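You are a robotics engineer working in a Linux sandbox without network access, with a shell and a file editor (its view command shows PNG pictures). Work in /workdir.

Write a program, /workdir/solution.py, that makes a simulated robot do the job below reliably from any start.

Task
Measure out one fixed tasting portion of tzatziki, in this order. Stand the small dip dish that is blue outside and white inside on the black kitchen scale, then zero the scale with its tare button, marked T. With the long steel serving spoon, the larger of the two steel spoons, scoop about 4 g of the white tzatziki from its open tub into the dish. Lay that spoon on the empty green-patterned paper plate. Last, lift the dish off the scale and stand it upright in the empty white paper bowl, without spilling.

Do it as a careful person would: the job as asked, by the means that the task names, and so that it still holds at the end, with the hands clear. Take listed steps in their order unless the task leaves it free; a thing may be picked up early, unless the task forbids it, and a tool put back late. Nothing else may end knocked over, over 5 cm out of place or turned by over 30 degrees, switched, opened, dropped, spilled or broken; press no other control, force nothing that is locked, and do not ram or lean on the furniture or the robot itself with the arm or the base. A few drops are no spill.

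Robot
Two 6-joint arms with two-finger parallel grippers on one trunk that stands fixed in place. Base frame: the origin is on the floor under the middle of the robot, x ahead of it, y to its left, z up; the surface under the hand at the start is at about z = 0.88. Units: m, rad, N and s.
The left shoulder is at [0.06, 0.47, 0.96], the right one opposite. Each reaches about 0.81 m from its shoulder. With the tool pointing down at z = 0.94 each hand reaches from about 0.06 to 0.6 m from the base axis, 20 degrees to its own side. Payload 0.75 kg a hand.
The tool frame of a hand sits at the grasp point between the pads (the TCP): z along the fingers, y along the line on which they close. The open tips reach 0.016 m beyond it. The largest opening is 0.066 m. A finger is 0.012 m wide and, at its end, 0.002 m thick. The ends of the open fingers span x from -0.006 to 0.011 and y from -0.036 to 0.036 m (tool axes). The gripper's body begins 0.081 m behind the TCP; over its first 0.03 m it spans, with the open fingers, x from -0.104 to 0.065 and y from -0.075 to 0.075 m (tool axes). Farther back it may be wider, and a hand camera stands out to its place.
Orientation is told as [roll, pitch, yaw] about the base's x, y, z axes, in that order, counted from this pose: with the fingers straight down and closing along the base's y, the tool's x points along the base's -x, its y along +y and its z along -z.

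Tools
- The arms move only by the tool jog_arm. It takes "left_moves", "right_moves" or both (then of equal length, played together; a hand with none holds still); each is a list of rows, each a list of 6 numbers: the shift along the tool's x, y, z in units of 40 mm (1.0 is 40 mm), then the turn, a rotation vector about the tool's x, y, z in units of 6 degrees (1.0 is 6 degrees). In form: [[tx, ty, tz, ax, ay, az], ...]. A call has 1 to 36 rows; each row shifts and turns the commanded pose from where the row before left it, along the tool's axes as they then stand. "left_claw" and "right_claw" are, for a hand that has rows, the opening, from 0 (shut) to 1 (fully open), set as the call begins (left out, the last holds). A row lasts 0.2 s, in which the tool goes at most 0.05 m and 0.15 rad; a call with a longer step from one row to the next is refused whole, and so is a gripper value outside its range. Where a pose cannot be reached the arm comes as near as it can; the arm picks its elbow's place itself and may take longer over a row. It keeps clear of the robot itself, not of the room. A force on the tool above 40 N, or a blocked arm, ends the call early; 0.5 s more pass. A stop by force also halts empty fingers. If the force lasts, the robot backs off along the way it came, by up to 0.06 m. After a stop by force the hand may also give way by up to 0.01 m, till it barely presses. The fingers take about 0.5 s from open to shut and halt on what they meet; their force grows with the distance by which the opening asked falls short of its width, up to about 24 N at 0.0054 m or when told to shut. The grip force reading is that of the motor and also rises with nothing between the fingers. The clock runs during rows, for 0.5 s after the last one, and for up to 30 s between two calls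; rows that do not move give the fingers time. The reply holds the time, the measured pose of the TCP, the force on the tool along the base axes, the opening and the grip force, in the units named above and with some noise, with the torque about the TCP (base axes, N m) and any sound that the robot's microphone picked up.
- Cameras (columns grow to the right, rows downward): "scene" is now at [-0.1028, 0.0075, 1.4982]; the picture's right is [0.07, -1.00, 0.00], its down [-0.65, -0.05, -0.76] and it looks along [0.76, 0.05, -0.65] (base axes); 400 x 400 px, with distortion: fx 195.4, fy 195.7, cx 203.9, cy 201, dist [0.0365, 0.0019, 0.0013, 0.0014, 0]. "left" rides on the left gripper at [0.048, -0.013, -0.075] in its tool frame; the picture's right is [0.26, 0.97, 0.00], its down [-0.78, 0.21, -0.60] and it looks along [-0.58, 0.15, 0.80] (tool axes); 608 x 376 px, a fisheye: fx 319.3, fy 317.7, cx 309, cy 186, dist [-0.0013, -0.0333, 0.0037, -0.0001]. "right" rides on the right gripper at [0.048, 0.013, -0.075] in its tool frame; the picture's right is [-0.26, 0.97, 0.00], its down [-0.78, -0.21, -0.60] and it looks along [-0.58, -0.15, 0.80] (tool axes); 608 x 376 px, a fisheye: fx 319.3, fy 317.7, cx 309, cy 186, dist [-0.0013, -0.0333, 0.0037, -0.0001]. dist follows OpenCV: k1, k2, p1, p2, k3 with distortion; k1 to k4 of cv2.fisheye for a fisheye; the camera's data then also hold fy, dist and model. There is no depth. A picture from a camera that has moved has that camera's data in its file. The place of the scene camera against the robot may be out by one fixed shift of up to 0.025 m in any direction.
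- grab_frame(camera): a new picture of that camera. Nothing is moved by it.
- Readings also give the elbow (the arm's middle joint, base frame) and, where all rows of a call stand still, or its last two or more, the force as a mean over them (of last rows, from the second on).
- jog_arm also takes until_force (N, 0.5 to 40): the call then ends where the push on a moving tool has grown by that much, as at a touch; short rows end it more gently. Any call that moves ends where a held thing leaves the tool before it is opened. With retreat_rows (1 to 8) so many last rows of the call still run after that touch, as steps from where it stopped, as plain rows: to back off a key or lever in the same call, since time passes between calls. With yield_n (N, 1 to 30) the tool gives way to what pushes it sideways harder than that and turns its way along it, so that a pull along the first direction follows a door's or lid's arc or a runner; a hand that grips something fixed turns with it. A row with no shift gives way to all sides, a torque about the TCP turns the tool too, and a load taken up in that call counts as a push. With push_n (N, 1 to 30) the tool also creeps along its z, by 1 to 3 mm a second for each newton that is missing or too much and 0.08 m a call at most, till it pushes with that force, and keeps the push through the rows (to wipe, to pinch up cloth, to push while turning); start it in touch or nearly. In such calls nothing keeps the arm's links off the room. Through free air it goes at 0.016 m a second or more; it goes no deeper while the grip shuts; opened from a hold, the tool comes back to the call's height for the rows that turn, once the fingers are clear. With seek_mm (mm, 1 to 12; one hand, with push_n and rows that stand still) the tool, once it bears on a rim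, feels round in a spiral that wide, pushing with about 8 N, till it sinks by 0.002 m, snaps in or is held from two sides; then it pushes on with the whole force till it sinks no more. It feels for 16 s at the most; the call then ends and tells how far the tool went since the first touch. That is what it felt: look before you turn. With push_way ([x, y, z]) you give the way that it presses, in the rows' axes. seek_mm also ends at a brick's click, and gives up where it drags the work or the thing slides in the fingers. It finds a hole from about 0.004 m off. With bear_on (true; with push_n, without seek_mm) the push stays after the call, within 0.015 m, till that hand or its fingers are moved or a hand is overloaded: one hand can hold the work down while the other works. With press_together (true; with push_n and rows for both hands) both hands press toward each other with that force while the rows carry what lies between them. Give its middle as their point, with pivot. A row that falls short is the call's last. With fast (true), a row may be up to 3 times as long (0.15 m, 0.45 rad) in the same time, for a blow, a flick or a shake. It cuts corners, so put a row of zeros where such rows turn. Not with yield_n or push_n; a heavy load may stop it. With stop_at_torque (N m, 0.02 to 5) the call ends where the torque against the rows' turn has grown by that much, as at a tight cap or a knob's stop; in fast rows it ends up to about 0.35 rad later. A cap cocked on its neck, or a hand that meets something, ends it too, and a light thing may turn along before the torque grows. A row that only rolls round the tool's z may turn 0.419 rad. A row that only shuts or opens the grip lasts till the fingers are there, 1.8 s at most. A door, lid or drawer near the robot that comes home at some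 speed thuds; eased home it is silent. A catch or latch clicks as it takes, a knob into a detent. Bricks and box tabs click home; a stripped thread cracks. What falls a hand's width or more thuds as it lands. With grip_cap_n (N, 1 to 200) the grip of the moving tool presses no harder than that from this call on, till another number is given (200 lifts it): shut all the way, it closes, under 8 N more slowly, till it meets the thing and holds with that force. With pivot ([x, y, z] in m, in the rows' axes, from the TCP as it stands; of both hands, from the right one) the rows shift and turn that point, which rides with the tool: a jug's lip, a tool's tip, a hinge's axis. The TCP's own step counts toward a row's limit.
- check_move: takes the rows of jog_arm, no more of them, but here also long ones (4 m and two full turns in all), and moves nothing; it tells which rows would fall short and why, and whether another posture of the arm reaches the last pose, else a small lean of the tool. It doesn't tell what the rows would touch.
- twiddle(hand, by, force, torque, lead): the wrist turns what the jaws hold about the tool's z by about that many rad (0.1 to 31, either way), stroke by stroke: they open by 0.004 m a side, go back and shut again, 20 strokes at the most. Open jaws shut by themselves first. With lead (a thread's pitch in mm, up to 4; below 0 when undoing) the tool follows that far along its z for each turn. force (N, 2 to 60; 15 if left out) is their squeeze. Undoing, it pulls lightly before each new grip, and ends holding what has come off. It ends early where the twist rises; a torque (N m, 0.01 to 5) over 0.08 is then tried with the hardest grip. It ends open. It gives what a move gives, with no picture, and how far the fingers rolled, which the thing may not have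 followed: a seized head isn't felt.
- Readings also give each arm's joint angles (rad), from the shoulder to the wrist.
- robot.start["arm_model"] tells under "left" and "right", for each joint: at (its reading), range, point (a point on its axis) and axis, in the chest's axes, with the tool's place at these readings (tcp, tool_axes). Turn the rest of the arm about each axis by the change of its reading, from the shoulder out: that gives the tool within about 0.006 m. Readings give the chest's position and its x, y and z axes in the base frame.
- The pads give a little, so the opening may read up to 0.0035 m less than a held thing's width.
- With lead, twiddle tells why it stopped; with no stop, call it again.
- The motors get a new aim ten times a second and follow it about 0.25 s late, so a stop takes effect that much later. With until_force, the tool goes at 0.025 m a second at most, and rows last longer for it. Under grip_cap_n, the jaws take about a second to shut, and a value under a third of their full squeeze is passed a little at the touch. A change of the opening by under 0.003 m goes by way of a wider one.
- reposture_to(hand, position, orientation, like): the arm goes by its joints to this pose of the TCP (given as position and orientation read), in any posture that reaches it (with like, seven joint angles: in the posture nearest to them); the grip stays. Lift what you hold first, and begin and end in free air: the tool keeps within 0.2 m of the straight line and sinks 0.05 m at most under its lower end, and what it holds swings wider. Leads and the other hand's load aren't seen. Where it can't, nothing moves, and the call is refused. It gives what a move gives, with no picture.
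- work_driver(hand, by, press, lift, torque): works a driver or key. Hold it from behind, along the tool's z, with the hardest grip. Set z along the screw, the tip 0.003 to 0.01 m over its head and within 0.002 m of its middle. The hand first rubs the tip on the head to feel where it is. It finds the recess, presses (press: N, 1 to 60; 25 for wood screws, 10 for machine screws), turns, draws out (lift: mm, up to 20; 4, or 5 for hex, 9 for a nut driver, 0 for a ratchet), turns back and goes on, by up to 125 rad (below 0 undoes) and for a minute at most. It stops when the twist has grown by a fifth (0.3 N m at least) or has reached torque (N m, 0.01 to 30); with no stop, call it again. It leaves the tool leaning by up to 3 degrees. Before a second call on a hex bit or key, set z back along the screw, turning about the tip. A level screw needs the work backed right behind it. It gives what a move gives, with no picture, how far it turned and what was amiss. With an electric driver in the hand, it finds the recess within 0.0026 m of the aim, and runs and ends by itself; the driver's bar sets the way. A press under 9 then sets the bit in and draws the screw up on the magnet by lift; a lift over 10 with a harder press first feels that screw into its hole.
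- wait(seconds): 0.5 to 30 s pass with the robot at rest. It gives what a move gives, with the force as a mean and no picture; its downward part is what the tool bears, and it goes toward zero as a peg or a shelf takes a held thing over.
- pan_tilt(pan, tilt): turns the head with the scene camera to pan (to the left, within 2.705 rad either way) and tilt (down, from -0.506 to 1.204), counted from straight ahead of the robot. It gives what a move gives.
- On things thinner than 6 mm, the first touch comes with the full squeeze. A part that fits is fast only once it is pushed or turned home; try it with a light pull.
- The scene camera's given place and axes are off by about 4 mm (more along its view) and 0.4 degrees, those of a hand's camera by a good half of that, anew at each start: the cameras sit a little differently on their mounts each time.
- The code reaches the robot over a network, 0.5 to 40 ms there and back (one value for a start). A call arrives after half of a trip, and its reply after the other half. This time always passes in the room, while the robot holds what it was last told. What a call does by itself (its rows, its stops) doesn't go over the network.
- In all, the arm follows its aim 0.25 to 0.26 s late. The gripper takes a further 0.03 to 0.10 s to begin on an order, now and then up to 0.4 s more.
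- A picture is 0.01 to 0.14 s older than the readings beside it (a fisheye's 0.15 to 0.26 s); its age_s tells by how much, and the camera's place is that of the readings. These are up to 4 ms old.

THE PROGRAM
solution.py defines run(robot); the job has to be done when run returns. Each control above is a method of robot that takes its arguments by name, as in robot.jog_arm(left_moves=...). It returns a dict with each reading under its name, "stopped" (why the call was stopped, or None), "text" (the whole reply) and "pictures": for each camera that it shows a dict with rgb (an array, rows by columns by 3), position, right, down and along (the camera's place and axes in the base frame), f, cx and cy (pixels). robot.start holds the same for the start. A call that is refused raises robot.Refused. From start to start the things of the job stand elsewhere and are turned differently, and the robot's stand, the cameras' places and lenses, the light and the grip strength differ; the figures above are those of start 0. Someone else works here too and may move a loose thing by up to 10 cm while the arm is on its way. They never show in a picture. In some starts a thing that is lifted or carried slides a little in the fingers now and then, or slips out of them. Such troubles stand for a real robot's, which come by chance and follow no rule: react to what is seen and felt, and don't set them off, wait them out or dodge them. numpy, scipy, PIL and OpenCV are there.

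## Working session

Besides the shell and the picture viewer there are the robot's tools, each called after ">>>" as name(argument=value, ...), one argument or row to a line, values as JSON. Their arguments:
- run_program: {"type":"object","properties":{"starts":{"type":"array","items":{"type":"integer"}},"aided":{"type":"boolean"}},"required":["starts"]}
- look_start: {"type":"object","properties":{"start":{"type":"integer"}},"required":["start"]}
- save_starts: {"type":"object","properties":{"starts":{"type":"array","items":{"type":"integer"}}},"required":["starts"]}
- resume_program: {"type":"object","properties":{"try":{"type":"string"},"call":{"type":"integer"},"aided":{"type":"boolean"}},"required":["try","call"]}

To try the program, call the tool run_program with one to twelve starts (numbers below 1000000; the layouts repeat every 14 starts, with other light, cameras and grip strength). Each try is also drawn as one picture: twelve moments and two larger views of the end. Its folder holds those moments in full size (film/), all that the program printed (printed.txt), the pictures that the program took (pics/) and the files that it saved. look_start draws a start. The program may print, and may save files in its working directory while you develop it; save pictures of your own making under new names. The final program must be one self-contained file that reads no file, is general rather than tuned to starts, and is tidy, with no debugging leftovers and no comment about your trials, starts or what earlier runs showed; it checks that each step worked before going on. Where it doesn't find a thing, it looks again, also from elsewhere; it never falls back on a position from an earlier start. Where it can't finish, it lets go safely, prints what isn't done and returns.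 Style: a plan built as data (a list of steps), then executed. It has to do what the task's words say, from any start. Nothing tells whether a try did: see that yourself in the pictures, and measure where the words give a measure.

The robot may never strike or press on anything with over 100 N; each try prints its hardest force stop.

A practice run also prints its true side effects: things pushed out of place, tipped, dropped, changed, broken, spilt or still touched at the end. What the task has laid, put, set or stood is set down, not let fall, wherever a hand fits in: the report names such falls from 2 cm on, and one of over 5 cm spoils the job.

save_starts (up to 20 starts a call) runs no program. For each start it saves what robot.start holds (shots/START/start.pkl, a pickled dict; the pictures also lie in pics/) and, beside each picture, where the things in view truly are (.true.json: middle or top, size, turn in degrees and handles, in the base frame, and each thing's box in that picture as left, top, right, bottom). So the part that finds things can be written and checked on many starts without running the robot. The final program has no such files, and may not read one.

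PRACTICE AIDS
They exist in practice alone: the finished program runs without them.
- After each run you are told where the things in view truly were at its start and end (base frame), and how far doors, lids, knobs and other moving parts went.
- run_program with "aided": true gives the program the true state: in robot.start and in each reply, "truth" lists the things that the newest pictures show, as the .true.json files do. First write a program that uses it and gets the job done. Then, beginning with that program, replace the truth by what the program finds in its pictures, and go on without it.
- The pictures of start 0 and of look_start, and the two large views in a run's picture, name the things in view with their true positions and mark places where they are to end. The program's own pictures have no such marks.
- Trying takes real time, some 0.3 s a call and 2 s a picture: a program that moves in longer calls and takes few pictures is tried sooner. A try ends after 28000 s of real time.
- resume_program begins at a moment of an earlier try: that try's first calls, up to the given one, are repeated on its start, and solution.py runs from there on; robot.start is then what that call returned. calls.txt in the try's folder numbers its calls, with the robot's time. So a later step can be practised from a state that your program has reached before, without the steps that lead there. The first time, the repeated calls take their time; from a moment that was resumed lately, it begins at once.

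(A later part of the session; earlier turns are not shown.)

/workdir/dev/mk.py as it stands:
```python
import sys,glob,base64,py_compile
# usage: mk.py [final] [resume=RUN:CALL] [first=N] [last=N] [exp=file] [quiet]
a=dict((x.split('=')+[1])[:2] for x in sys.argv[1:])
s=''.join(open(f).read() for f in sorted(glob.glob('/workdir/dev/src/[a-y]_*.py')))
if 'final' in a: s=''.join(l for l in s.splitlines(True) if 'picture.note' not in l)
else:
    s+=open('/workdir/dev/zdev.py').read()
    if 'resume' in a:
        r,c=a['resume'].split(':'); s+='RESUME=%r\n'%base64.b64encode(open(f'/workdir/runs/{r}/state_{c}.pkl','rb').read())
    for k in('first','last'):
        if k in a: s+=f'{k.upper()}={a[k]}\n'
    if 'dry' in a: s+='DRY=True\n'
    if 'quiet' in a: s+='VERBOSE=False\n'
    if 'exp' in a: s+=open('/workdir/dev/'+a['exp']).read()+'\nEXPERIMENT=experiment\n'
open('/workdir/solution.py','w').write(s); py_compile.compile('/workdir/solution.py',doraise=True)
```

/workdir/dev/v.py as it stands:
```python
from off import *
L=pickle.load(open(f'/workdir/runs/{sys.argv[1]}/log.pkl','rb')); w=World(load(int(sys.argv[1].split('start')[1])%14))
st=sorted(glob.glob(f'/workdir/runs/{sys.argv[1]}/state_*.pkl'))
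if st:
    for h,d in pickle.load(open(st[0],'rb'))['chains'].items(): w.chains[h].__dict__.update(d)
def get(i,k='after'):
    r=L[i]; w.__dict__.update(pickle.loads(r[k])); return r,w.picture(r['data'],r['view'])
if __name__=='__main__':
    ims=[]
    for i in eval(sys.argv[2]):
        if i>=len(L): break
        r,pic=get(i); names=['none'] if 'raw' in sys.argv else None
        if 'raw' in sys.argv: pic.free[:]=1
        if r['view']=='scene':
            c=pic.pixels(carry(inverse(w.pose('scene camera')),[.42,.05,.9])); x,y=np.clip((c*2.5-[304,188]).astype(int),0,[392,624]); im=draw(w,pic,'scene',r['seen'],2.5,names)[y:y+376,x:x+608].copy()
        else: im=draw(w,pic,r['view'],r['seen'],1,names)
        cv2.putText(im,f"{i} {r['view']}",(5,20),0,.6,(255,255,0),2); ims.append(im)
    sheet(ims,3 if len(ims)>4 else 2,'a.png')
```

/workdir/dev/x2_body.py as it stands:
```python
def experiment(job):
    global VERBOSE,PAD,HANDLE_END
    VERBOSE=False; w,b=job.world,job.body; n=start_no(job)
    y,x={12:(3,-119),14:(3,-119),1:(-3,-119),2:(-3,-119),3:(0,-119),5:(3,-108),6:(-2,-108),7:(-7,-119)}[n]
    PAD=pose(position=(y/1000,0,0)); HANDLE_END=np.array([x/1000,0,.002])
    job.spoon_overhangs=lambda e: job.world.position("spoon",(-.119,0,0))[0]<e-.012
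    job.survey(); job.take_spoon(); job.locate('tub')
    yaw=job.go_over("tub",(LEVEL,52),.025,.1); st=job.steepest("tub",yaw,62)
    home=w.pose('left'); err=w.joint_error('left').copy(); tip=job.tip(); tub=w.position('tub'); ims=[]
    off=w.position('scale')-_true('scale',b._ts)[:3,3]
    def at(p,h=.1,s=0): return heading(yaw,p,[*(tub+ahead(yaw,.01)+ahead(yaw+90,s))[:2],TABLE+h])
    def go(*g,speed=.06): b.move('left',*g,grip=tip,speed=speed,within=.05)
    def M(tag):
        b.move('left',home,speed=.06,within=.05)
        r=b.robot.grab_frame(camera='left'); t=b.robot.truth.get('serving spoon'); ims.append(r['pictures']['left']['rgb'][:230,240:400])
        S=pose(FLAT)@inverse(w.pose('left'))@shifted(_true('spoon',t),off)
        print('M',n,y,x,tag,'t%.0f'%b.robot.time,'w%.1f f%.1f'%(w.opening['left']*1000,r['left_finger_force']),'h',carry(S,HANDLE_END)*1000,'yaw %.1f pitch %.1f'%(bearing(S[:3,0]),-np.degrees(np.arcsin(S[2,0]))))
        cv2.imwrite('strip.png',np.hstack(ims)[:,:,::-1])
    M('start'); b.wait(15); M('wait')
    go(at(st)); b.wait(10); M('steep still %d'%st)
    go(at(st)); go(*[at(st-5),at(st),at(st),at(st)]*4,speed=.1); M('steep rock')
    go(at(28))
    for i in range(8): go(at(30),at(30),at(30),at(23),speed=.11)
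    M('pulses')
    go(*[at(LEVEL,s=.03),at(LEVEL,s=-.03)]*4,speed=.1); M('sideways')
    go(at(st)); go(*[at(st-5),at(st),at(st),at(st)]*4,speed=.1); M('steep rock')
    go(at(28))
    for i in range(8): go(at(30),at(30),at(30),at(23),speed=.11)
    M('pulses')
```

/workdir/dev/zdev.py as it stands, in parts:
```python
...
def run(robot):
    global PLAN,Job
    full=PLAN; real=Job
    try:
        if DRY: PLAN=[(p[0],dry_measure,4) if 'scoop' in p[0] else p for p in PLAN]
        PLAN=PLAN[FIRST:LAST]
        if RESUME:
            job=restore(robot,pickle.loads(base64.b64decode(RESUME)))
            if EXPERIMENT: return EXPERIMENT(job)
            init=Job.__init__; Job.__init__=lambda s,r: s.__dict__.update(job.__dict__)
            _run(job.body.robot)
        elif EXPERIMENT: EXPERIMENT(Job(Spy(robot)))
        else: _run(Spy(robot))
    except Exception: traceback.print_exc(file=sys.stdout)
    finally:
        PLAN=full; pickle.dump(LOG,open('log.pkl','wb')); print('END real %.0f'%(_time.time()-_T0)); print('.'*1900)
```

>>> run_program(
  starts=[12,14,1,2,3,5,6,7],
  aided=true,
)

```text
start 12: the program ran to its end; ended at 0 s after 0 calls; force stops 0; side effects: none; picture: runs/048_start12/film.png
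truly, at the start (base frame, m): dip dish middle [0.276, -0.058, 0.895], turned -100.0 degrees; kitchen scale pan top [0.498, -0.1, 0.898], turned -90.0 degrees; kitchen scale tare button middle [0.394, -0.155, 0.899], slid to -0.0 (shut 0.0, open 0.002); serving spoon middle [0.315, 0.183, 0.89], turned 0.0 degrees; tzatziki tub middle [0.525, 0.141, 0.914], turned -98.0 degrees; paper plate middle [0.381, 0.395, 0.891], turned -5.0 degrees; paper bowl middle [0.31, -0.24, 0.901], turned -90.0 degrees; kitchen scale middle [0.48, -0.1, 0.889], turned -90.0 degrees; tzatziki tub lid middle [0.7, 0.15, 0.885], turned -90.0 degrees
truly, at the end (base frame, m): dip dish middle [0.276, -0.058, 0.895], turned -100.0 degrees; kitchen scale pan top [0.498, -0.1, 0.898], turned -90.0 degrees; kitchen scale tare button middle [0.394, -0.155, 0.899], slid to -0.0 (shut 0.0, open 0.002); serving spoon middle [0.315, 0.183, 0.89], turned 0.0 degrees; tzatziki tub middle [0.525, 0.141, 0.914], turned -98.0 degrees; paper plate middle [0.381, 0.395, 0.891], turned -5.0 degrees; paper bowl middle [0.31, -0.24, 0.901], turned -90.0 degrees; kitchen scale middle [0.48, -0.1, 0.889], turned -90.0 degrees; tzatziki tub lid middle [0.7, 0.15, 0.885], turned -90.0 degrees
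truly, parts that move: kitchen scale tare button slides from 0 (shut) to 2 (open) mm: -0 at the start, -0 to -0 on the way, -0 at the end
~~~~~~~~^^^^^^^^^^^^^^^^^
  File "solution.py", line 1549, in experiment
    job.survey(); job.take_spoon(); job.locate('tub')
    ~~~~~~~~~~^^
  File "solution.py", line 1509, in g
    checkpoint(job,name); return f(job,*a,**k)
    ~~~~~~~~~~^^^^^^^^^^
  File "solution.py", line 1499, in checkpoint
    pickle.dump(st,open(f'state_{b.robot.calls}.pkl','wb')); print('## checkpoint',tag,'call',b.robot.calls,'t',b.robot.time,'real %.0f'%(_time.time()-_T0))
    ~~~~~~~~~~~^^^^^^^^^^^^^^^^^^^^^^^^^^^^^^^^^^^^^^^^^^^^
AttributeError: Can't get local object 'experiment.<locals>.<lambda>'
END real 0
..............................................................................................................................................................................................................................................................................................................................................................................................................................................................................................................................................................................................................................................................................................................................................................................................................................................................................................................................................................................................................................................................................................................................................................................................................................................................................................................................................................................................................................................................................................................................................................................................................................................................................................................................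..............................................................................................................................................................................................................................................

start 14: the program ran to its end; ended at 0 s after 0 calls; force stops 0; side effects: none; picture: runs/048_start14/film.png
truly, at the start (base frame, m): dip dish middle [0.316, -0.06, 0.895], turned 111.0 degrees; kitchen scale pan top [0.548, -0.15, 0.898], turned -90.0 degrees; kitchen scale tare button middle [0.444, -0.205, 0.899], slid to -0.0 (shut 0.0, open 0.002); serving spoon middle [0.365, 0.133, 0.89], turned 0.0 degrees; tzatziki tub middle [0.544, 0.027, 0.914], turned -4.0 degrees; paper plate middle [0.368, 0.309, 0.891], turned 1.0 degrees; paper bowl middle [0.36, -0.29, 0.901], turned -90.0 degrees; kitchen scale middle [0.53, -0.15, 0.889], turned -90.0 degrees
truly, at the end (base frame, m): dip dish middle [0.316, -0.06, 0.895], turned 111.0 degrees; kitchen scale pan top [0.548, -0.15, 0.898], turned -90.0 degrees; kitchen scale tare button middle [0.444, -0.205, 0.899], slid to -0.0 (shut 0.0, open 0.002); serving spoon middle [0.365, 0.133, 0.89], turned 0.0 degrees; tzatziki tub middle [0.544, 0.027, 0.914], turned -4.0 degrees; paper plate middle [0.368, 0.309, 0.891], turned 1.0 degrees; paper bowl middle [0.36, -0.29, 0.901], turned -90.0 degrees; kitchen scale middle [0.53, -0.15, 0.889], turned -90.0 degrees
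truly, parts that move: kitchen scale tare button slides from 0 (shut) to 2 (open) mm: -0 at the start, -0 to -0 on the way, -0 at the end
~~~~~~~~^^^^^^^^^^^^^^^^^
  File "solution.py", line 1549, in experiment
    job.survey(); job.take_spoon(); job.locate('tub')
    ~~~~~~~~~~^^
  File "solution.py", line 1509, in g
    checkpoint(job,name); return f(job,*a,**k)
    ~~~~~~~~~~^^^^^^^^^^
  File "solution.py", line 1499, in checkpoint
    pickle.dump(st,open(f'state_{b.robot.calls}.pkl','wb')); print('## checkpoint',tag,'call',b.robot.calls,'t',b.robot.time,'real %.0f'%(_time.time()-_T0))
    ~~~~~~~~~~~^^^^^^^^^^^^^^^^^^^^^^^^^^^^^^^^^^^^^^^^^^^^
AttributeError: Can't get local object 'experiment.<locals>.<lambda>'
END real 0
..............................................................................................................................................................................................................................................................................................................................................................................................................................................................................................................................................................................................................................................................................................................................................................................................................................................................................................................................................................................................................................................................................................................................................................................................................................................................................................................................................................................................................................................................................................................................................................................................................................................................................................................................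..............................................................................................................................................................................................................................................

start 1: the program ran to its end; ended at 0 s after 0 calls; force stops 0; side effects: none; picture: runs/048_start1/film.png
truly, at the start (base frame, m): dip dish middle [0.302, -0.028, 0.895], turned 179.0 degrees; kitchen scale pan top [0.498, -0.15, 0.898], turned -90.0 degrees; kitchen scale tare button middle [0.394, -0.205, 0.899], slid to -0.0 (shut 0.0, open 0.002); serving spoon middle [0.315, 0.133, 0.89], turned 0.0 degrees; tzatziki tub middle [0.496, 0.02, 0.914], turned 97.0 degrees; paper plate middle [0.371, 0.425, 0.891], turned -17.0 degrees; paper bowl middle [0.31, -0.29, 0.901], turned -90.0 degrees; kitchen scale middle [0.48, -0.15, 0.889], turned -90.0 degrees
truly, at the end (base frame, m): dip dish middle [0.302, -0.028, 0.895], turned 179.0 degrees; kitchen scale pan top [0.498, -0.15, 0.898], turned -90.0 degrees; kitchen scale tare button middle [0.394, -0.205, 0.899], slid to -0.0 (shut 0.0, open 0.002); serving spoon middle [0.315, 0.133, 0.89], turned 0.0 degrees; tzatziki tub middle [0.496, 0.02, 0.914], turned 97.0 degrees; paper plate middle [0.371, 0.425, 0.891], turned -17.0 degrees; paper bowl middle [0.31, -0.29, 0.901], turned -90.0 degrees; kitchen scale middle [0.48, -0.15, 0.889], turned -90.0 degrees
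truly, parts that move: kitchen scale tare button slides from 0 (shut) to 2 (open) mm: -0 at the start, -0 to -0 on the way, -0 at the end
~~~~~~~~^^^^^^^^^^^^^^^^^
  File "solution.py", line 1549, in experiment
    job.survey(); job.take_spoon(); job.locate('tub')
    ~~~~~~~~~~^^
  File "solution.py", line 1509, in g
    checkpoint(job,name); return f(job,*a,**k)
    ~~~~~~~~~~^^^^^^^^^^
  File "solution.py", line 1499, in checkpoint
    pickle.dump(st,open(f'state_{b.robot.calls}.pkl','wb')); print('## checkpoint',tag,'call',b.robot.calls,'t',b.robot.time,'real %.0f'%(_time.time()-_T0))
    ~~~~~~~~~~~^^^^^^^^^^^^^^^^^^^^^^^^^^^^^^^^^^^^^^^^^^^^
AttributeError: Can't get local object 'experiment.<locals>.<lambda>'
END real 0
..............................................................................................................................................................................................................................................................................................................................................................................................................................................................................................................................................................................................................................................................................................................................................................................................................................................................................................................................................................................................................................................................................................................................................................................................................................................................................................................................................................................................................................................................................................................................................................................................................................................................................................................................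..............................................................................................................................................................................................................................................

start 2: the program ran to its end; ended at 0 s after 0 calls; force stops 0; side effects: none; picture: runs/048_start2/film.png
truly, at the start (base frame, m): dip dish middle [0.287, -0.058, 0.895], turned 33.0 degrees; kitchen scale pan top [0.498, -0.2, 0.898], turned -90.0 degrees; kitchen scale tare button middle [0.394, -0.255, 0.899], slid to -0.0 (shut 0.0, open 0.002); serving spoon middle [0.315, 0.083, 0.89], turned 0.0 degrees; tzatziki tub middle [0.536, 0.029, 0.914], turned 83.0 degrees; paper plate middle [0.383, 0.314, 0.891], turned -82.0 degrees; paper bowl middle [0.31, -0.34, 0.901], turned -90.0 degrees; kitchen scale middle [0.48, -0.2, 0.889], turned -90.0 degrees
truly, at the end (base frame, m): dip dish middle [0.287, -0.058, 0.895], turned 33.0 degrees; kitchen scale pan top [0.498, -0.2, 0.898], turned -90.0 degrees; kitchen scale tare button middle [0.394, -0.255, 0.899], slid to -0.0 (shut 0.0, open 0.002); serving spoon middle [0.315, 0.083, 0.89], turned 0.0 degrees; tzatziki tub middle [0.536, 0.029, 0.914], turned 83.0 degrees; paper plate middle [0.383, 0.314, 0.891], turned -82.0 degrees; paper bowl middle [0.31, -0.34, 0.901], turned -90.0 degrees; kitchen scale middle [0.48, -0.2, 0.889], turned -90.0 degrees
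truly, parts that move: kitchen scale tare button slides from 0 (shut) to 2 (open) mm: -0 at the start, -0 to -0 on the way, -0 at the end
~~~~~~~~^^^^^^^^^^^^^^^^^
  File "solution.py", line 1549, in experiment
    job.survey(); job.take_spoon(); job.locate('tub')
    ~~~~~~~~~~^^
  File "solution.py", line 1509, in g
    checkpoint(job,name); return f(job,*a,**k)
    ~~~~~~~~~~^^^^^^^^^^
  File "solution.py", line 1499, in checkpoint
    pickle.dump(st,open(f'state_{b.robot.calls}.pkl','wb')); print('## checkpoint',tag,'call',b.robot.calls,'t',b.robot.time,'real %.0f'%(_time.time()-_T0))
    ~~~~~~~~~~~^^^^^^^^^^^^^^^^^^^^^^^^^^^^^^^^^^^^^^^^^^^^
AttributeError: Can't get local object 'experiment.<locals>.<lambda>'
END real 0
..............................................................................................................................................................................................................................................................................................................................................................................................................................................................................................................................................................................................................................................................................................................................................................................................................................................................................................................................................................................................................................................................................................................................................................................................................................................................................................................................................................................................................................................................................................................................................................................................................................................................................................................................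..............................................................................................................................................................................................................................................

start 3: the program ran to its end; ended at 0 s after 0 calls; force stops 0; side effects: none; picture: runs/048_start3/film.png
truly, at the start (base frame, m): dip dish middle [0.268, 0.035, 0.895], turned -114.0 degrees; kitchen scale pan top [0.498, -0.1, 0.898], turned -90.0 degrees; kitchen scale tare button middle [0.394, -0.155, 0.899], slid to -0.0 (shut 0.0, open 0.002); serving spoon middle [0.315, 0.183, 0.89], turned 0.0 degrees; tzatziki tub middle [0.51, 0.067, 0.914], turned -167.0 degrees; paper plate middle [0.396, 0.373, 0.891], turned -178.0 degrees; paper bowl middle [0.31, -0.24, 0.901], turned -90.0 degrees; kitchen scale middle [0.48, -0.1, 0.889], turned -90.0 degrees; tzatziki tub lid middle [0.7, 0.15, 0.885], turned -90.0 degrees
truly, at the end (base frame, m): dip dish middle [0.268, 0.035, 0.895], turned -114.0 degrees; kitchen scale pan top [0.498, -0.1, 0.898], turned -90.0 degrees; kitchen scale tare button middle [0.394, -0.155, 0.899], slid to -0.0 (shut 0.0, open 0.002); serving spoon middle [0.315, 0.183, 0.89], turned 0.0 degrees; tzatziki tub middle [0.51, 0.067, 0.914], turned -167.0 degrees; paper plate middle [0.396, 0.373, 0.891], turned -178.0 degrees; paper bowl middle [0.31, -0.24, 0.901], turned -90.0 degrees; kitchen scale middle [0.48, -0.1, 0.889], turned -90.0 degrees; tzatziki tub lid middle [0.7, 0.15, 0.885], turned -90.0 degrees
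truly, parts that move: kitchen scale tare button slides from 0 (shut) to 2 (open) mm: -0 at the start, -0 to -0 on the way, -0 at the end
~~~~~~~~^^^^^^^^^^^^^^^^^
  File "solution.py", line 1549, in experiment
    job.survey(); job.take_spoon(); job.locate('tub')
    ~~~~~~~~~~^^
  File "solution.py", line 1509, in g
    checkpoint(job,name); return f(job,*a,**k)
    ~~~~~~~~~~^^^^^^^^^^
  File "solution.py", line 1499, in checkpoint
    pickle.dump(st,open(f'state_{b.robot.calls}.pkl','wb')); print('## checkpoint',tag,'call',b.robot.calls,'t',b.robot.time,'real %.0f'%(_time.time()-_T0))
    ~~~~~~~~~~~^^^^^^^^^^^^^^^^^^^^^^^^^^^^^^^^^^^^^^^^^^^^
AttributeError: Can't get local object 'experiment.<locals>.<lambda>'
END real 0
..............................................................................................................................................................................................................................................................................................................................................................................................................................................................................................................................................................................................................................................................................................................................................................................................................................................................................................................................................................................................................................................................................................................................................................................................................................................................................................................................................................................................................................................................................................................................................................................................................................................................................................................................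..............................................................................................................................................................................................................................................

start 5: the program ran to its end; ended at 0 s after 0 calls; force stops 0; side effects: none; picture: runs/048_start5/film.png
truly, at the start (base frame, m): dip dish middle [0.288, -0.125, 0.895], turned 168.0 degrees; kitchen scale pan top [0.498, -0.15, 0.898], turned -90.0 degrees; kitchen scale tare button middle [0.394, -0.205, 0.899], slid to -0.0 (shut 0.0, open 0.002); serving spoon middle [0.315, 0.133, 0.89], turned 0.0 degrees; tzatziki tub middle [0.552, 0.069, 0.914], turned -179.0 degrees; paper plate middle [0.366, 0.341, 0.891], turned -87.0 degrees; paper bowl middle [0.31, -0.29, 0.901], turned -90.0 degrees; kitchen scale middle [0.48, -0.15, 0.889], turned -90.0 degrees
truly, at the end (base frame, m): dip dish middle [0.288, -0.125, 0.895], turned 168.0 degrees; kitchen scale pan top [0.498, -0.15, 0.898], turned -90.0 degrees; kitchen scale tare button middle [0.394, -0.205, 0.899], slid to -0.0 (shut 0.0, open 0.002); serving spoon middle [0.315, 0.133, 0.89], turned 0.0 degrees; tzatziki tub middle [0.552, 0.069, 0.914], turned -179.0 degrees; paper plate middle [0.366, 0.341, 0.891], turned -87.0 degrees; paper bowl middle [0.31, -0.29, 0.901], turned -90.0 degrees; kitchen scale middle [0.48, -0.15, 0.889], turned -90.0 degrees
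truly, parts that move: kitchen scale tare button slides from 0 (shut) to 2 (open) mm: -0 at the start, -0 to -0 on the way, -0 at the end
~~~~~~~~^^^^^^^^^^^^^^^^^
  File "solution.py", line 1549, in experiment
    job.survey(); job.take_spoon(); job.locate('tub')
    ~~~~~~~~~~^^
  File "solution.py", line 1509, in g
    checkpoint(job,name); return f(job,*a,**k)
    ~~~~~~~~~~^^^^^^^^^^
  File "solution.py", line 1499, in checkpoint
    pickle.dump(st,open(f'state_{b.robot.calls}.pkl','wb')); print('## checkpoint',tag,'call',b.robot.calls,'t',b.robot.time,'real %.0f'%(_time.time()-_T0))
    ~~~~~~~~~~~^^^^^^^^^^^^^^^^^^^^^^^^^^^^^^^^^^^^^^^^^^^^
AttributeError: Can't get local object 'experiment.<locals>.<lambda>'
END real 0
..............................................................................................................................................................................................................................................................................................................................................................................................................................................................................................................................................................................................................................................................................................................................................................................................................................................................................................................................................................................................................................................................................................................................................................................................................................................................................................................................................................................................................................................................................................................................................................................................................................................................................................................................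..............................................................................................................................................................................................................................................

start 6: the program ran to its end; ended at 0 s after 0 calls; force stops 0; side effects: none; picture: runs/048_start6/film.png
truly, at the start (base frame, m): dip dish middle [0.284, -0.179, 0.895], turned 81.0 degrees; kitchen scale pan top [0.498, -0.2, 0.898], turned -90.0 degrees; kitchen scale tare button middle [0.394, -0.255, 0.899], slid to -0.0 (shut 0.0, open 0.002); serving spoon middle [0.315, 0.083, 0.89], turned 0.0 degrees; tzatziki tub middle [0.559, -0.001, 0.914], turned 76.0 degrees; paper plate middle [0.352, 0.306, 0.891], turned -4.0 degrees; paper bowl middle [0.31, -0.34, 0.901], turned -90.0 degrees; kitchen scale middle [0.48, -0.2, 0.889], turned -90.0 degrees
truly, at the end (base frame, m): dip dish middle [0.284, -0.179, 0.895], turned 81.0 degrees; kitchen scale pan top [0.498, -0.2, 0.898], turned -90.0 degrees; kitchen scale tare button middle [0.394, -0.255, 0.899], slid to -0.0 (shut 0.0, open 0.002); serving spoon middle [0.315, 0.083, 0.89], turned 0.0 degrees; tzatziki tub middle [0.559, -0.001, 0.914], turned 76.0 degrees; paper plate middle [0.352, 0.306, 0.891], turned -4.0 degrees; paper bowl middle [0.31, -0.34, 0.901], turned -90.0 degrees; kitchen scale middle [0.48, -0.2, 0.889], turned -90.0 degrees
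truly, parts that move: kitchen scale tare button slides from 0 (shut) to 2 (open) mm: -0 at the start, -0 to -0 on the way, -0 at the end
~~~~~~~~^^^^^^^^^^^^^^^^^
  File "solution.py", line 1549, in experiment
    job.survey(); job.take_spoon(); job.locate('tub')
    ~~~~~~~~~~^^
  File "solution.py", line 1509, in g
    checkpoint(job,name); return f(job,*a,**k)
    ~~~~~~~~~~^^^^^^^^^^
  File "solution.py", line 1499, in checkpoint
    pickle.dump(st,open(f'state_{b.robot.calls}.pkl','wb')); print('## checkpoint',tag,'call',b.robot.calls,'t',b.robot.time,'real %.0f'%(_time.time()-_T0))
    ~~~~~~~~~~~^^^^^^^^^^^^^^^^^^^^^^^^^^^^^^^^^^^^^^^^^^^^
AttributeError: Can't get local object 'experiment.<locals>.<lambda>'
END real 0
..............................................................................................................................................................................................................................................................................................................................................................................................................................................................................................................................................................................................................................................................................................................................................................................................................................................................................................................................................................................................................................................................................................................................................................................................................................................................................................................................................................................................................................................................................................................................................................................................................................................................................................................................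..............................................................................................................................................................................................................................................

start 7: the program ran to its end; ended at 0 s after 0 calls; force stops 0; side effects: none; picture: runs/048_start7/film.png
truly, at the start (base frame, m): dip dish middle [0.28, -0.113, 0.895], turned -45.0 degrees; kitchen scale pan top [0.498, -0.2, 0.898], turned -90.0 degrees; kitchen scale tare button middle [0.394, -0.255, 0.899], slid to -0.0 (shut 0.0, open 0.002); serving spoon middle [0.315, 0.083, 0.89], turned 0.0 degrees; tzatziki tub middle [0.525, 0.02, 0.914], turned 0.0 degrees; paper plate middle [0.352, 0.29, 0.891], turned 162.0 degrees; paper bowl middle [0.31, -0.34, 0.901], turned -90.0 degrees; kitchen scale middle [0.48, -0.2, 0.889], turned -90.0 degrees
truly, at the end (base frame, m): dip dish middle [0.28, -0.113, 0.895], turned -45.0 degrees; kitchen scale pan top [0.498, -0.2, 0.898], turned -90.0 degrees; kitchen scale tare button middle [0.394, -0.255, 0.899], slid to -0.0 (shut 0.0, open 0.002); serving spoon middle [0.315, 0.083, 0.89], turned 0.0 degrees; tzatziki tub middle [0.525, 0.02, 0.914], turned 0.0 degrees; paper plate middle [0.352, 0.29, 0.891], turned 162.0 degrees; paper bowl middle [0.31, -0.34, 0.901], turned -90.0 degrees; kitchen scale middle [0.48, -0.2, 0.889], turned -90.0 degrees
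truly, parts that move: kitchen scale tare button slides from 0 (shut) to 2 (open) mm: -0 at the start, -0 to -0 on the way, -0 at the end
~~~~~~~~^^^^^^^^^^^^^^^^^
  File "solution.py", line 1549, in experiment
    job.survey(); job.take_spoon(); job.locate('tub')
    ~~~~~~~~~~^^
  File "solution.py", line 1509, in g
    checkpoint(job,name); return f(job,*a,**k)
    ~~~~~~~~~~^^^^^^^^^^
  File "solution.py", line 1499, in checkpoint
    pickle.dump(st,open(f'state_{b.robot.calls}.pkl','wb')); print('## checkpoint',tag,'call',b.robot.calls,'t',b.robot.time,'real %.0f'%(_time.time()-_T0))
    ~~~~~~~~~~~^^^^^^^^^^^^^^^^^^^^^^^^^^^^^^^^^^^^^^^^^^^^
AttributeError: Can't get local object 'experiment.<locals>.<lambda>'
END real 0
..............................................................................................................................................................................................................................................................................................................................................................................................................................................................................................................................................................................................................................................................................................................................................................................................................................................................................................................................................................................................................................................................................................................................................................................................................................................................................................................................................................................................................................................................................................................................................................................................................................................................................................................................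..............................................................................................................................................................................................................................................
```

```bash
cd /workdir/dev && sed -i 's/job.spoon_overhangs=lambda e:/Job.spoon_overhangs=lambda job,e:/' x2_body.py && sed -i "s/print('.'\*1900)/print('.'*2500)/" zdev.py && cat sn.py x2_body.py > x2.py; python3 mk.py exp=x2.py quiet
```

```text
(no output)
```

>>> run_program(
  starts=[12,14,1,2,3,5,6,7],
  aided=true,
)

```text
start 12: the program ran to its end; ended at 33 s after 29 calls; force stops 0; side effects: serving spoon is still touched; picture: runs/049_start12/film.png
truly, at the start (base frame, m): dip dish middle [0.276, -0.058, 0.895], turned -100.0 degrees; kitchen scale pan top [0.498, -0.1, 0.898], turned -90.0 degrees; kitchen scale tare button middle [0.394, -0.155, 0.899], slid to -0.0 (shut 0.0, open 0.002); serving spoon middle [0.315, 0.183, 0.89], turned 0.0 degrees; tzatziki tub middle [0.525, 0.141, 0.914], turned -98.0 degrees; paper plate middle [0.381, 0.395, 0.891], turned -5.0 degrees; paper bowl middle [0.31, -0.24, 0.901], turned -90.0 degrees; kitchen scale middle [0.48, -0.1, 0.889], turned -90.0 degrees; tzatziki tub lid middle [0.7, 0.15, 0.885], turned -90.0 degrees
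truly, at the end (base frame, m): dip dish middle [0.276, -0.058, 0.895], turned -100.0 degrees; kitchen scale pan top [0.498, -0.1, 0.898], turned -90.0 degrees; kitchen scale tare button middle [0.394, -0.155, 0.899], slid to -0.0 (shut 0.0, open 0.002); serving spoon middle [0.424, 0.16, 1.005], turned -10.0 degrees; tzatziki tub middle [0.525, 0.141, 0.914], turned -98.0 degrees; paper plate middle [0.381, 0.395, 0.891], turned -5.0 degrees; paper bowl middle [0.31, -0.24, 0.901], turned -90.0 degrees; kitchen scale middle [0.48, -0.1, 0.889], turned -90.0 degrees; tzatziki tub lid middle [0.7, 0.15, 0.885], turned -90.0 degrees
truly, parts that move: kitchen scale tare button slides from 0 (shut) to 2 (open) mm: -0 at the start, -0 to -0 on the way, -0 at the end
...................................................................................................................................................................................................................................................................................................................................................................................................................................................................................................................................................................................................................................................................................................................................................................................................................................................................................................................................................................................................................................................................................................................................................................................................................................................................................................................................................................................................................................................................................................................................................................................................................................................................................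................................................................................................................................................................................................................................................................................................................................................................................................................................................................................................................................................................................................................................................................................................................................................................................................................................................................................................................

start 14: the program ran to its end; ended at 38 s after 30 calls; force stops 0; side effects: serving spoon is still touched; picture: runs/049_start14/film.png
truly, at the start (base frame, m): dip dish middle [0.316, -0.06, 0.895], turned 111.0 degrees; kitchen scale pan top [0.548, -0.15, 0.898], turned -90.0 degrees; kitchen scale tare button middle [0.444, -0.205, 0.899], slid to -0.0 (shut 0.0, open 0.002); serving spoon middle [0.365, 0.133, 0.89], turned 0.0 degrees; tzatziki tub middle [0.544, 0.027, 0.914], turned -4.0 degrees; paper plate middle [0.368, 0.309, 0.891], turned 1.0 degrees; paper bowl middle [0.36, -0.29, 0.901], turned -90.0 degrees; kitchen scale middle [0.53, -0.15, 0.889], turned -90.0 degrees
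truly, at the end (base frame, m): dip dish middle [0.316, -0.06, 0.895], turned 111.0 degrees; kitchen scale pan top [0.548, -0.15, 0.898], turned -90.0 degrees; serving spoon middle [0.449, 0.062, 1.004], turned -21.0 degrees; tzatziki tub middle [0.544, 0.027, 0.914], turned -4.0 degrees; paper plate middle [0.368, 0.309, 0.891], turned 1.0 degrees; paper bowl middle [0.36, -0.29, 0.901], turned -90.0 degrees; kitchen scale middle [0.53, -0.15, 0.889], turned -90.0 degrees; tzatziki tub lid middle [0.75, 0.1, 0.885], turned -90.0 degrees
truly, parts that move: kitchen scale tare button slides from 0 (shut) to 2 (open) mm: -0 at the start, -0 to -0 on the way, -0 at the end
..................................................................................................................................................................................................................................................................................................................................................................................................................................................................................................................................................................................................................................................................................................................................................................................................................................................................................................................................................................................................................................................................................................................................................................................................................................................................................................................................................................................................................................................................................................................................................................................................................................................................................................................................................................................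.................................................................................................................................................................................................................................................................................................................................................................................................................................................................................................................................................................................................................................................................................................................................................................................................................

start 1: the program ran to its end; ended at 37 s after 31 calls; force stops 0; side effects: serving spoon is still touched; picture: runs/049_start1/film.png
truly, at the start (base frame, m): dip dish middle [0.302, -0.028, 0.895], turned 179.0 degrees; kitchen scale pan top [0.498, -0.15, 0.898], turned -90.0 degrees; kitchen scale tare button middle [0.394, -0.205, 0.899], slid to -0.0 (shut 0.0, open 0.002); serving spoon middle [0.315, 0.133, 0.89], turned 0.0 degrees; tzatziki tub middle [0.496, 0.02, 0.914], turned 97.0 degrees; paper plate middle [0.371, 0.425, 0.891], turned -17.0 degrees; paper bowl middle [0.31, -0.29, 0.901], turned -90.0 degrees; kitchen scale middle [0.48, -0.15, 0.889], turned -90.0 degrees
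truly, at the end (base frame, m): dip dish middle [0.302, -0.028, 0.895], turned 179.0 degrees; kitchen scale pan top [0.498, -0.15, 0.898], turned -90.0 degrees; serving spoon middle [0.397, 0.057, 1.004], turned -19.0 degrees; tzatziki tub middle [0.496, 0.02, 0.914], turned 97.0 degrees; paper plate middle [0.371, 0.425, 0.891], turned -17.0 degrees; paper bowl middle [0.31, -0.29, 0.901], turned -90.0 degrees; kitchen scale middle [0.48, -0.15, 0.889], turned -90.0 degrees; tzatziki tub lid middle [0.7, 0.1, 0.885], turned -90.0 degrees
truly, parts that move: kitchen scale tare button slides from 0 (shut) to 2 (open) mm: -0 at the start, -0 to -0 on the way, -0 at the end
.................................................................................................................................................................................................................................................................................................................................................................................................................................................................................................................................................................................................................................................................................................................................................................................................................................................................................................................................................................................................................................................................................................................................................................................................................................................................................................................................................................................................................................................................................................................................................................................................................................................................................................................................................................................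..................................................................................................................................................................................................................................................................................................................................................................................................................................................................................................................................................................................................................................................................................................................................................................................................................

start 2: the program ran to its end; ended at 34 s after 26 calls; force stops 0; side effects: none; picture: runs/049_start2/film.png
truly, at the start (base frame, m): dip dish middle [0.287, -0.058, 0.895], turned 33.0 degrees; kitchen scale pan top [0.498, -0.2, 0.898], turned -90.0 degrees; kitchen scale tare button middle [0.394, -0.255, 0.899], slid to -0.0 (shut 0.0, open 0.002); serving spoon middle [0.315, 0.083, 0.89], turned 0.0 degrees; tzatziki tub middle [0.536, 0.029, 0.914], turned 83.0 degrees; paper plate middle [0.383, 0.314, 0.891], turned -82.0 degrees; paper bowl middle [0.31, -0.34, 0.901], turned -90.0 degrees; kitchen scale middle [0.48, -0.2, 0.889], turned -90.0 degrees
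truly, at the end (base frame, m): dip dish middle [0.287, -0.059, 0.895], turned 33.0 degrees; kitchen scale pan top [0.498, -0.2, 0.898], turned -90.0 degrees; serving spoon middle [0.32, -0.017, 0.891], turned -21.0 degrees; tzatziki tub middle [0.536, 0.029, 0.914], turned 83.0 degrees; paper plate middle [0.383, 0.314, 0.891], turned -82.0 degrees; paper bowl middle [0.31, -0.34, 0.901], turned -90.0 degrees; kitchen scale middle [0.48, -0.2, 0.889], turned -90.0 degrees
truly, parts that move: kitchen scale tare button slides from 0 (shut) to 2 (open) mm: -0 at the start, -0 to -0 on the way, -0 at the end
....................................................................................................................................................................................................................................................................................................................................................................................................................................................................................................................................................................................................................................................................................................................................................................................................................................................................................................................................................................................................................................................................................................................................................................................................................................................................................................................................................................................................................................................................................................................................................................................................................................................................................................................................................................................................................................................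...............................................................................................................................................................................................................................................................................................................................................................................................................................................................................................................................................................................................................................................................................................................................................

start 3: the program ran to its end; ended at 36 s after 31 calls; force stops 0; side effects: serving spoon is still touched; picture: runs/049_start3/film.png
truly, at the start (base frame, m): dip dish middle [0.268, 0.035, 0.895], turned -114.0 degrees; kitchen scale pan top [0.498, -0.1, 0.898], turned -90.0 degrees; kitchen scale tare button middle [0.394, -0.155, 0.899], slid to -0.0 (shut 0.0, open 0.002); serving spoon middle [0.315, 0.183, 0.89], turned 0.0 degrees; tzatziki tub middle [0.51, 0.067, 0.914], turned -167.0 degrees; paper plate middle [0.396, 0.373, 0.891], turned -178.0 degrees; paper bowl middle [0.31, -0.24, 0.901], turned -90.0 degrees; kitchen scale middle [0.48, -0.1, 0.889], turned -90.0 degrees; tzatziki tub lid middle [0.7, 0.15, 0.885], turned -90.0 degrees
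truly, at the end (base frame, m): dip dish middle [0.268, 0.035, 0.895], turned -114.0 degrees; kitchen scale pan top [0.498, -0.1, 0.898], turned -90.0 degrees; kitchen scale tare button middle [0.394, -0.155, 0.899], slid to -0.0 (shut 0.0, open 0.002); serving spoon middle [0.412, 0.103, 1.005], turned -19.0 degrees; tzatziki tub middle [0.51, 0.067, 0.914], turned -167.0 degrees; paper plate middle [0.396, 0.373, 0.891], turned -178.0 degrees; paper bowl middle [0.31, -0.24, 0.901], turned -90.0 degrees; kitchen scale middle [0.48, -0.1, 0.889], turned -90.0 degrees; tzatziki tub lid middle [0.7, 0.15, 0.885], turned -90.0 degrees
truly, parts that move: kitchen scale tare button slides from 0 (shut) to 2 (open) mm: -0 at the start, -0 to -0 on the way, -0 at the end
.................................................................................................................................................................................................................................................................................................................................................................................................................................................................................................................................................................................................................................................................................................................................................................................................................................................................................................................................................................................................................................................................................................................................................................................................................................................................................................................................................................................................................................................................................................................................................................................................................................................................................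..................................................................................................................................................................................................................................................................................................................................................................................................................................................................................................................................................................................................................................................................................................................................................................................................................................................................................................................

start 5: the program ran to its end; ended at 38 s after 32 calls; force stops 0; side effects: serving spoon is still touched; picture: runs/049_start5/film.png
truly, at the start (base frame, m): dip dish middle [0.288, -0.125, 0.895], turned 168.0 degrees; kitchen scale pan top [0.498, -0.15, 0.898], turned -90.0 degrees; kitchen scale tare button middle [0.394, -0.205, 0.899], slid to -0.0 (shut 0.0, open 0.002); serving spoon middle [0.315, 0.133, 0.89], turned 0.0 degrees; tzatziki tub middle [0.552, 0.069, 0.914], turned -179.0 degrees; paper plate middle [0.366, 0.341, 0.891], turned -87.0 degrees; paper bowl middle [0.31, -0.29, 0.901], turned -90.0 degrees; kitchen scale middle [0.48, -0.15, 0.889], turned -90.0 degrees
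truly, at the end (base frame, m): dip dish middle [0.288, -0.125, 0.895], turned 168.0 degrees; kitchen scale pan top [0.498, -0.15, 0.898], turned -90.0 degrees; serving spoon middle [0.455, 0.102, 1.008], turned -20.0 degrees; tzatziki tub middle [0.552, 0.069, 0.914], turned -179.0 degrees; paper plate middle [0.366, 0.341, 0.891], turned -87.0 degrees; paper bowl middle [0.31, -0.29, 0.901], turned -90.0 degrees; kitchen scale middle [0.48, -0.15, 0.889], turned -90.0 degrees; tzatziki tub lid middle [0.7, 0.1, 0.885], turned -90.0 degrees
truly, parts that move: kitchen scale tare button slides from 0 (shut) to 2 (open) mm: -0 at the start, -0 to -0 on the way, -0 at the end
..............................................................................................................................................................................................................................................................................................................................................................................................................................................................................................................................................................................................................................................................................................................................................................................................................................................................................................................................................................................................................................................................................................................................................................................................................................................................................................................................................................................................................................................................................................................................................................................................................................................................................................................................................................................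.....................................................................................................................................................................................................................................................................................................................................................................................................................................................................................................................................................................................................................................................................................................................................................................................................................

start 6: the program ran to its end; ended at 39 s after 32 calls; force stops 0; side effects: serving spoon is still touched; picture: runs/049_start6/film.png
truly, at the start (base frame, m): dip dish middle [0.284, -0.179, 0.895], turned 81.0 degrees; kitchen scale pan top [0.498, -0.2, 0.898], turned -90.0 degrees; kitchen scale tare button middle [0.394, -0.255, 0.899], slid to -0.0 (shut 0.0, open 0.002); serving spoon middle [0.315, 0.083, 0.89], turned 0.0 degrees; tzatziki tub middle [0.559, -0.001, 0.914], turned 76.0 degrees; paper plate middle [0.352, 0.306, 0.891], turned -4.0 degrees; paper bowl middle [0.31, -0.34, 0.901], turned -90.0 degrees; kitchen scale middle [0.48, -0.2, 0.889], turned -90.0 degrees
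truly, at the end (base frame, m): dip dish middle [0.284, -0.179, 0.895], turned 81.0 degrees; kitchen scale pan top [0.498, -0.2, 0.898], turned -90.0 degrees; serving spoon middle [0.466, 0.045, 1.002], turned -24.0 degrees; tzatziki tub middle [0.559, -0.001, 0.914], turned 76.0 degrees; paper plate middle [0.352, 0.306, 0.891], turned -4.0 degrees; paper bowl middle [0.31, -0.34, 0.901], turned -90.0 degrees; kitchen scale middle [0.48, -0.2, 0.889], turned -90.0 degrees; tzatziki tub lid middle [0.7, 0.05, 0.885], turned -90.0 degrees
truly, parts that move: kitchen scale tare button slides from 0 (shut) to 2 (open) mm: -0 at the start, -0 to -0 on the way, -0 at the end
..................................................................................................................................................................................................................................................................................................................................................................................................................................................................................................................................................................................................................................................................................................................................................................................................................................................................................................................................................................................................................................................................................................................................................................................................................................................................................................................................................................................................................................................................................................................................................................................................................................................................................................................................................................................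.................................................................................................................................................................................................................................................................................................................................................................................................................................................................................................................................................................................................................................................................................................................................................................................................................

start 7: the program ran to its end; ended at 36 s after 30 calls; force stops 0; side effects: serving spoon is still touched; picture: runs/049_start7/film.png
truly, at the start (base frame, m): dip dish middle [0.28, -0.113, 0.895], turned -45.0 degrees; kitchen scale pan top [0.498, -0.2, 0.898], turned -90.0 degrees; kitchen scale tare button middle [0.394, -0.255, 0.899], slid to -0.0 (shut 0.0, open 0.002); serving spoon middle [0.315, 0.083, 0.89], turned 0.0 degrees; tzatziki tub middle [0.525, 0.02, 0.914], turned 0.0 degrees; paper plate middle [0.352, 0.29, 0.891], turned 162.0 degrees; paper bowl middle [0.31, -0.34, 0.901], turned -90.0 degrees; kitchen scale middle [0.48, -0.2, 0.889], turned -90.0 degrees
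truly, at the end (base frame, m): dip dish middle [0.28, -0.113, 0.895], turned -45.0 degrees; kitchen scale pan top [0.498, -0.2, 0.898], turned -90.0 degrees; serving spoon middle [0.429, 0.055, 1.006], turned -21.0 degrees; tzatziki tub middle [0.525, 0.02, 0.914], turned 0.0 degrees; paper plate middle [0.352, 0.29, 0.891], turned 162.0 degrees; paper bowl middle [0.31, -0.34, 0.901], turned -90.0 degrees; kitchen scale middle [0.48, -0.2, 0.889], turned -90.0 degrees; tzatziki tub lid middle [0.7, 0.05, 0.885], turned -90.0 degrees
truly, parts that move: kitchen scale tare button slides from 0 (shut) to 2 (open) mm: -0 at the start, -0 to -0 on the way, -0 at the end
.....................................................................................................................................................................................................................................................................................................................................................................................................................................................................................................................................................................................................................................................................................................................................................................................................................................................................................................................................................................................................................................................................................................................................................................................................................................................................................................................................................................................................................................................................................................................................................................................................................................................................................................................................................................................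..............................................................................................................................................................................................................................................................................................................................................................................................................................................................................................................................................................................................................................................................................................................................................................................................................
```

```bash
cd /workdir/dev && grep -v '^\.\.\.' ../runs/049_start12/printed.txt | tail -12 | cut -c1-200; grep -v '^\.\.\.' ../runs/049_start2/printed.txt | tail -32 | cut -c1-220
```

```text
Traceback (most recent call last):
  File "solution.py", line 1534, in run
    elif EXPERIMENT: EXPERIMENT(Job(Spy(robot)))
                     ~~~~~~~~~~^^^^^^^^^^^^^^^^^
  File "solution.py", line 1561, in experiment
    M('start'); b.wait(15); M('wait')
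    ~^^^^^^^^^
  File "solution.py", line 1559, in M
    print('M',n,y,x,tag,'t%.0f'%b.robot.time,'w%.1f f%.1f'%(w.opening['left']*1000,r['left_finger_force']),'h',carry(S,HANDLE_END)*1000,'yaw %.1f pitch %.1f'%(bearing(S[:3,0]),-np.degrees(np.arcsin(S[
                                                                                   ~^^^^^^^^^^^^^^^^^^^^^
KeyError: 'left_finger_force'
END real 71
    elif EXPERIMENT: EXPERIMENT(Job(Spy(robot)))
                     ~~~~~~~~~~^^^^^^^^^^^^^^^^^
  File "solution.py", line 1550, in experiment
    yaw=job.go_over("tub",(LEVEL,52),.025,.1); st=job.steepest("tub",yaw,62)
  File "solution.py", line 1287, in go_over
    if self.hover(name, yaw, pitches[0], beyond, height):
       ~~~~~~~~~~^^^^^^^^^^^^^^^^^^^^^^^^^^^^^^^^^^^^^^^
  File "solution.py", line 1275, in hover
    self.move_tip(above, speed=0.07)
    ~~~~~~~~~~~~~^^^^^^^^^^^^^^^^^^^
  File "solution.py", line 1258, in move_tip
    self.body.move("left", *goals, grip=self.tip(), speed=speed, within=within)
    ~~~~~~~~~~~~~~^^^^^^^^^^^^^^^^^^^^^^^^^^^^^^^^^^^^^^^^^^^^^^^^^^^^^^^^^^^^^
  File "solution.py", line 1469, in move
    c=self.robot.calls; _move(self,hand,*goals,grip=grip,**k); m=twist_between(goals[-1],self.world.pose(hand)@grip); r=self.robot.last
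                        ~~~~~^^^^^^^^^^^^^^^^^^^^^^^^^^^^^^^^
  File "solution.py", line 795, in move
    self.glide(hand, goals, grip, speed)
    ~~~~~~~~~~^^^^^^^^^^^^^^^^^^^^^^^^^^
  File "solution.py", line 791, in glide
    self.play(hand, rows + [[0] * 6])
    ~~~~~~~~~^^^^^^^^^^^^^^^^^^^^^^^^
  File "solution.py", line 1476, in play
    _play(self,hand,rows,**k)
    ~~~~~^^^^^^^^^^^^^^^^^^^^
  File "solution.py", line 765, in play
    self.order(hand, self.robot.jog_arm, **{f"{hand}_moves": rows[first:first + 36]}, **options)
    ~~~~~~~~~~^^^^^^^^^^^^^^^^^^^^^^^^^^^^^^^^^^^^^^^^^^^^^^^^^^^^^^^^^^^^^^^^^^^^^^^^^^^^^^^^^^
  File "solution.py", line 760, in order
    raise Trouble(f"the {hand} arm didn't finish its move ({stopped})")
<run_path>.Trouble: the left arm didn't finish its move (stopped in row 9 (left hand): the held thing left the tool; the commanded pose is now the measured one)
END real 72
```

```bash
cd /workdir/dev && grep -v '^\.\.\.' ../runs/049_start2/printed.txt | grep -E "^  L|STOP|FELL" | tail -9 | cut -c1-260; cat ../runs/049_start2/calls.txt | tail -8 | cut -c1-200; python3 v.py 049_start2 "[6,7,8,9]"
```

```text
  L5 c10 t13 left plate:1.00 tub:0.82 dish:1.00([ 0.1 -0.3  0.1] tilt0/0) scale:0.75 spoon:0.89(tip[-0.7  0.2  0.6] yaw0.1 pitch-0.2/0)
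  L6 c12 t18 left bowl:0.67 tub:0.94 dish:1.00([0.1 0.4 0. ] tilt0/0) scale:0.68 spoon:0.92(tip[-0.7  1.1  1.1] yaw0.1 pitch-0.2/0)
  L7 c14 t19 left bowl:0.73 tub:0.75 dish:1.00([-0.2  0.5  0.2] tilt0/0) scale:0.64 spoon:0.79(tip[-1.3  1.5  1.3] yaw0.1 pitch-0.1/0)
  L8 c17 t22 left [bowl 0.8] tub:0.86 dish:0.89([-0.1  0.5  0.4] tilt0/0) [scale 1.0] spoon:0.86(tip[-0.7  1.4  1. ] yaw0.1 pitch-0.0/0)
  L9 c22 t29 left tub:0.80 spoon:0.86(tip[-3.2  2.4 -1.1] yaw-0.1 pitch12.8/12)
  L10 c23 t29 right bowl:1.00 dish:1.00([-0.   0.8  0.4] tilt0/0)
  L11 c24 t29 scene plate:1.00 bowl:1.00 tub:0.76 dish:1.00([0.  0.6 0.4] tilt0/0) scale:0.86 [spoon 0.9](tip[-2.9  2.3 -1.1] yaw-0.2 pitch12.8/12)
  STOPPED 26 stopped in row 9 (left hand): the held thing left the tool; the commanded pose is now the measured one
  FELL aim [ 316.2   94.3 1052. ] miss [  0.4  -0.7   6.7 -49.5  -4.8  -3.8] q [ 87.    4.6 122.1 -95.7  69.6  33.8] aimed [  75.8    1.   125.4 -107.3   55.1   37.1] time: 34.2 | left_position: [0.2665, 0.0895, 1.0481] | left_orientation: [1.436, 0.046, -1.87
19 25.6 s jog_arm
20 27.1 s jog_arm
21 29.0 s jog_arm
22 29.0 s grab_frame
23 29.1 s grab_frame
24 29.3 s grab_frame
25 32.0 s jog_arm
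26 34.2 s jog_arm
```

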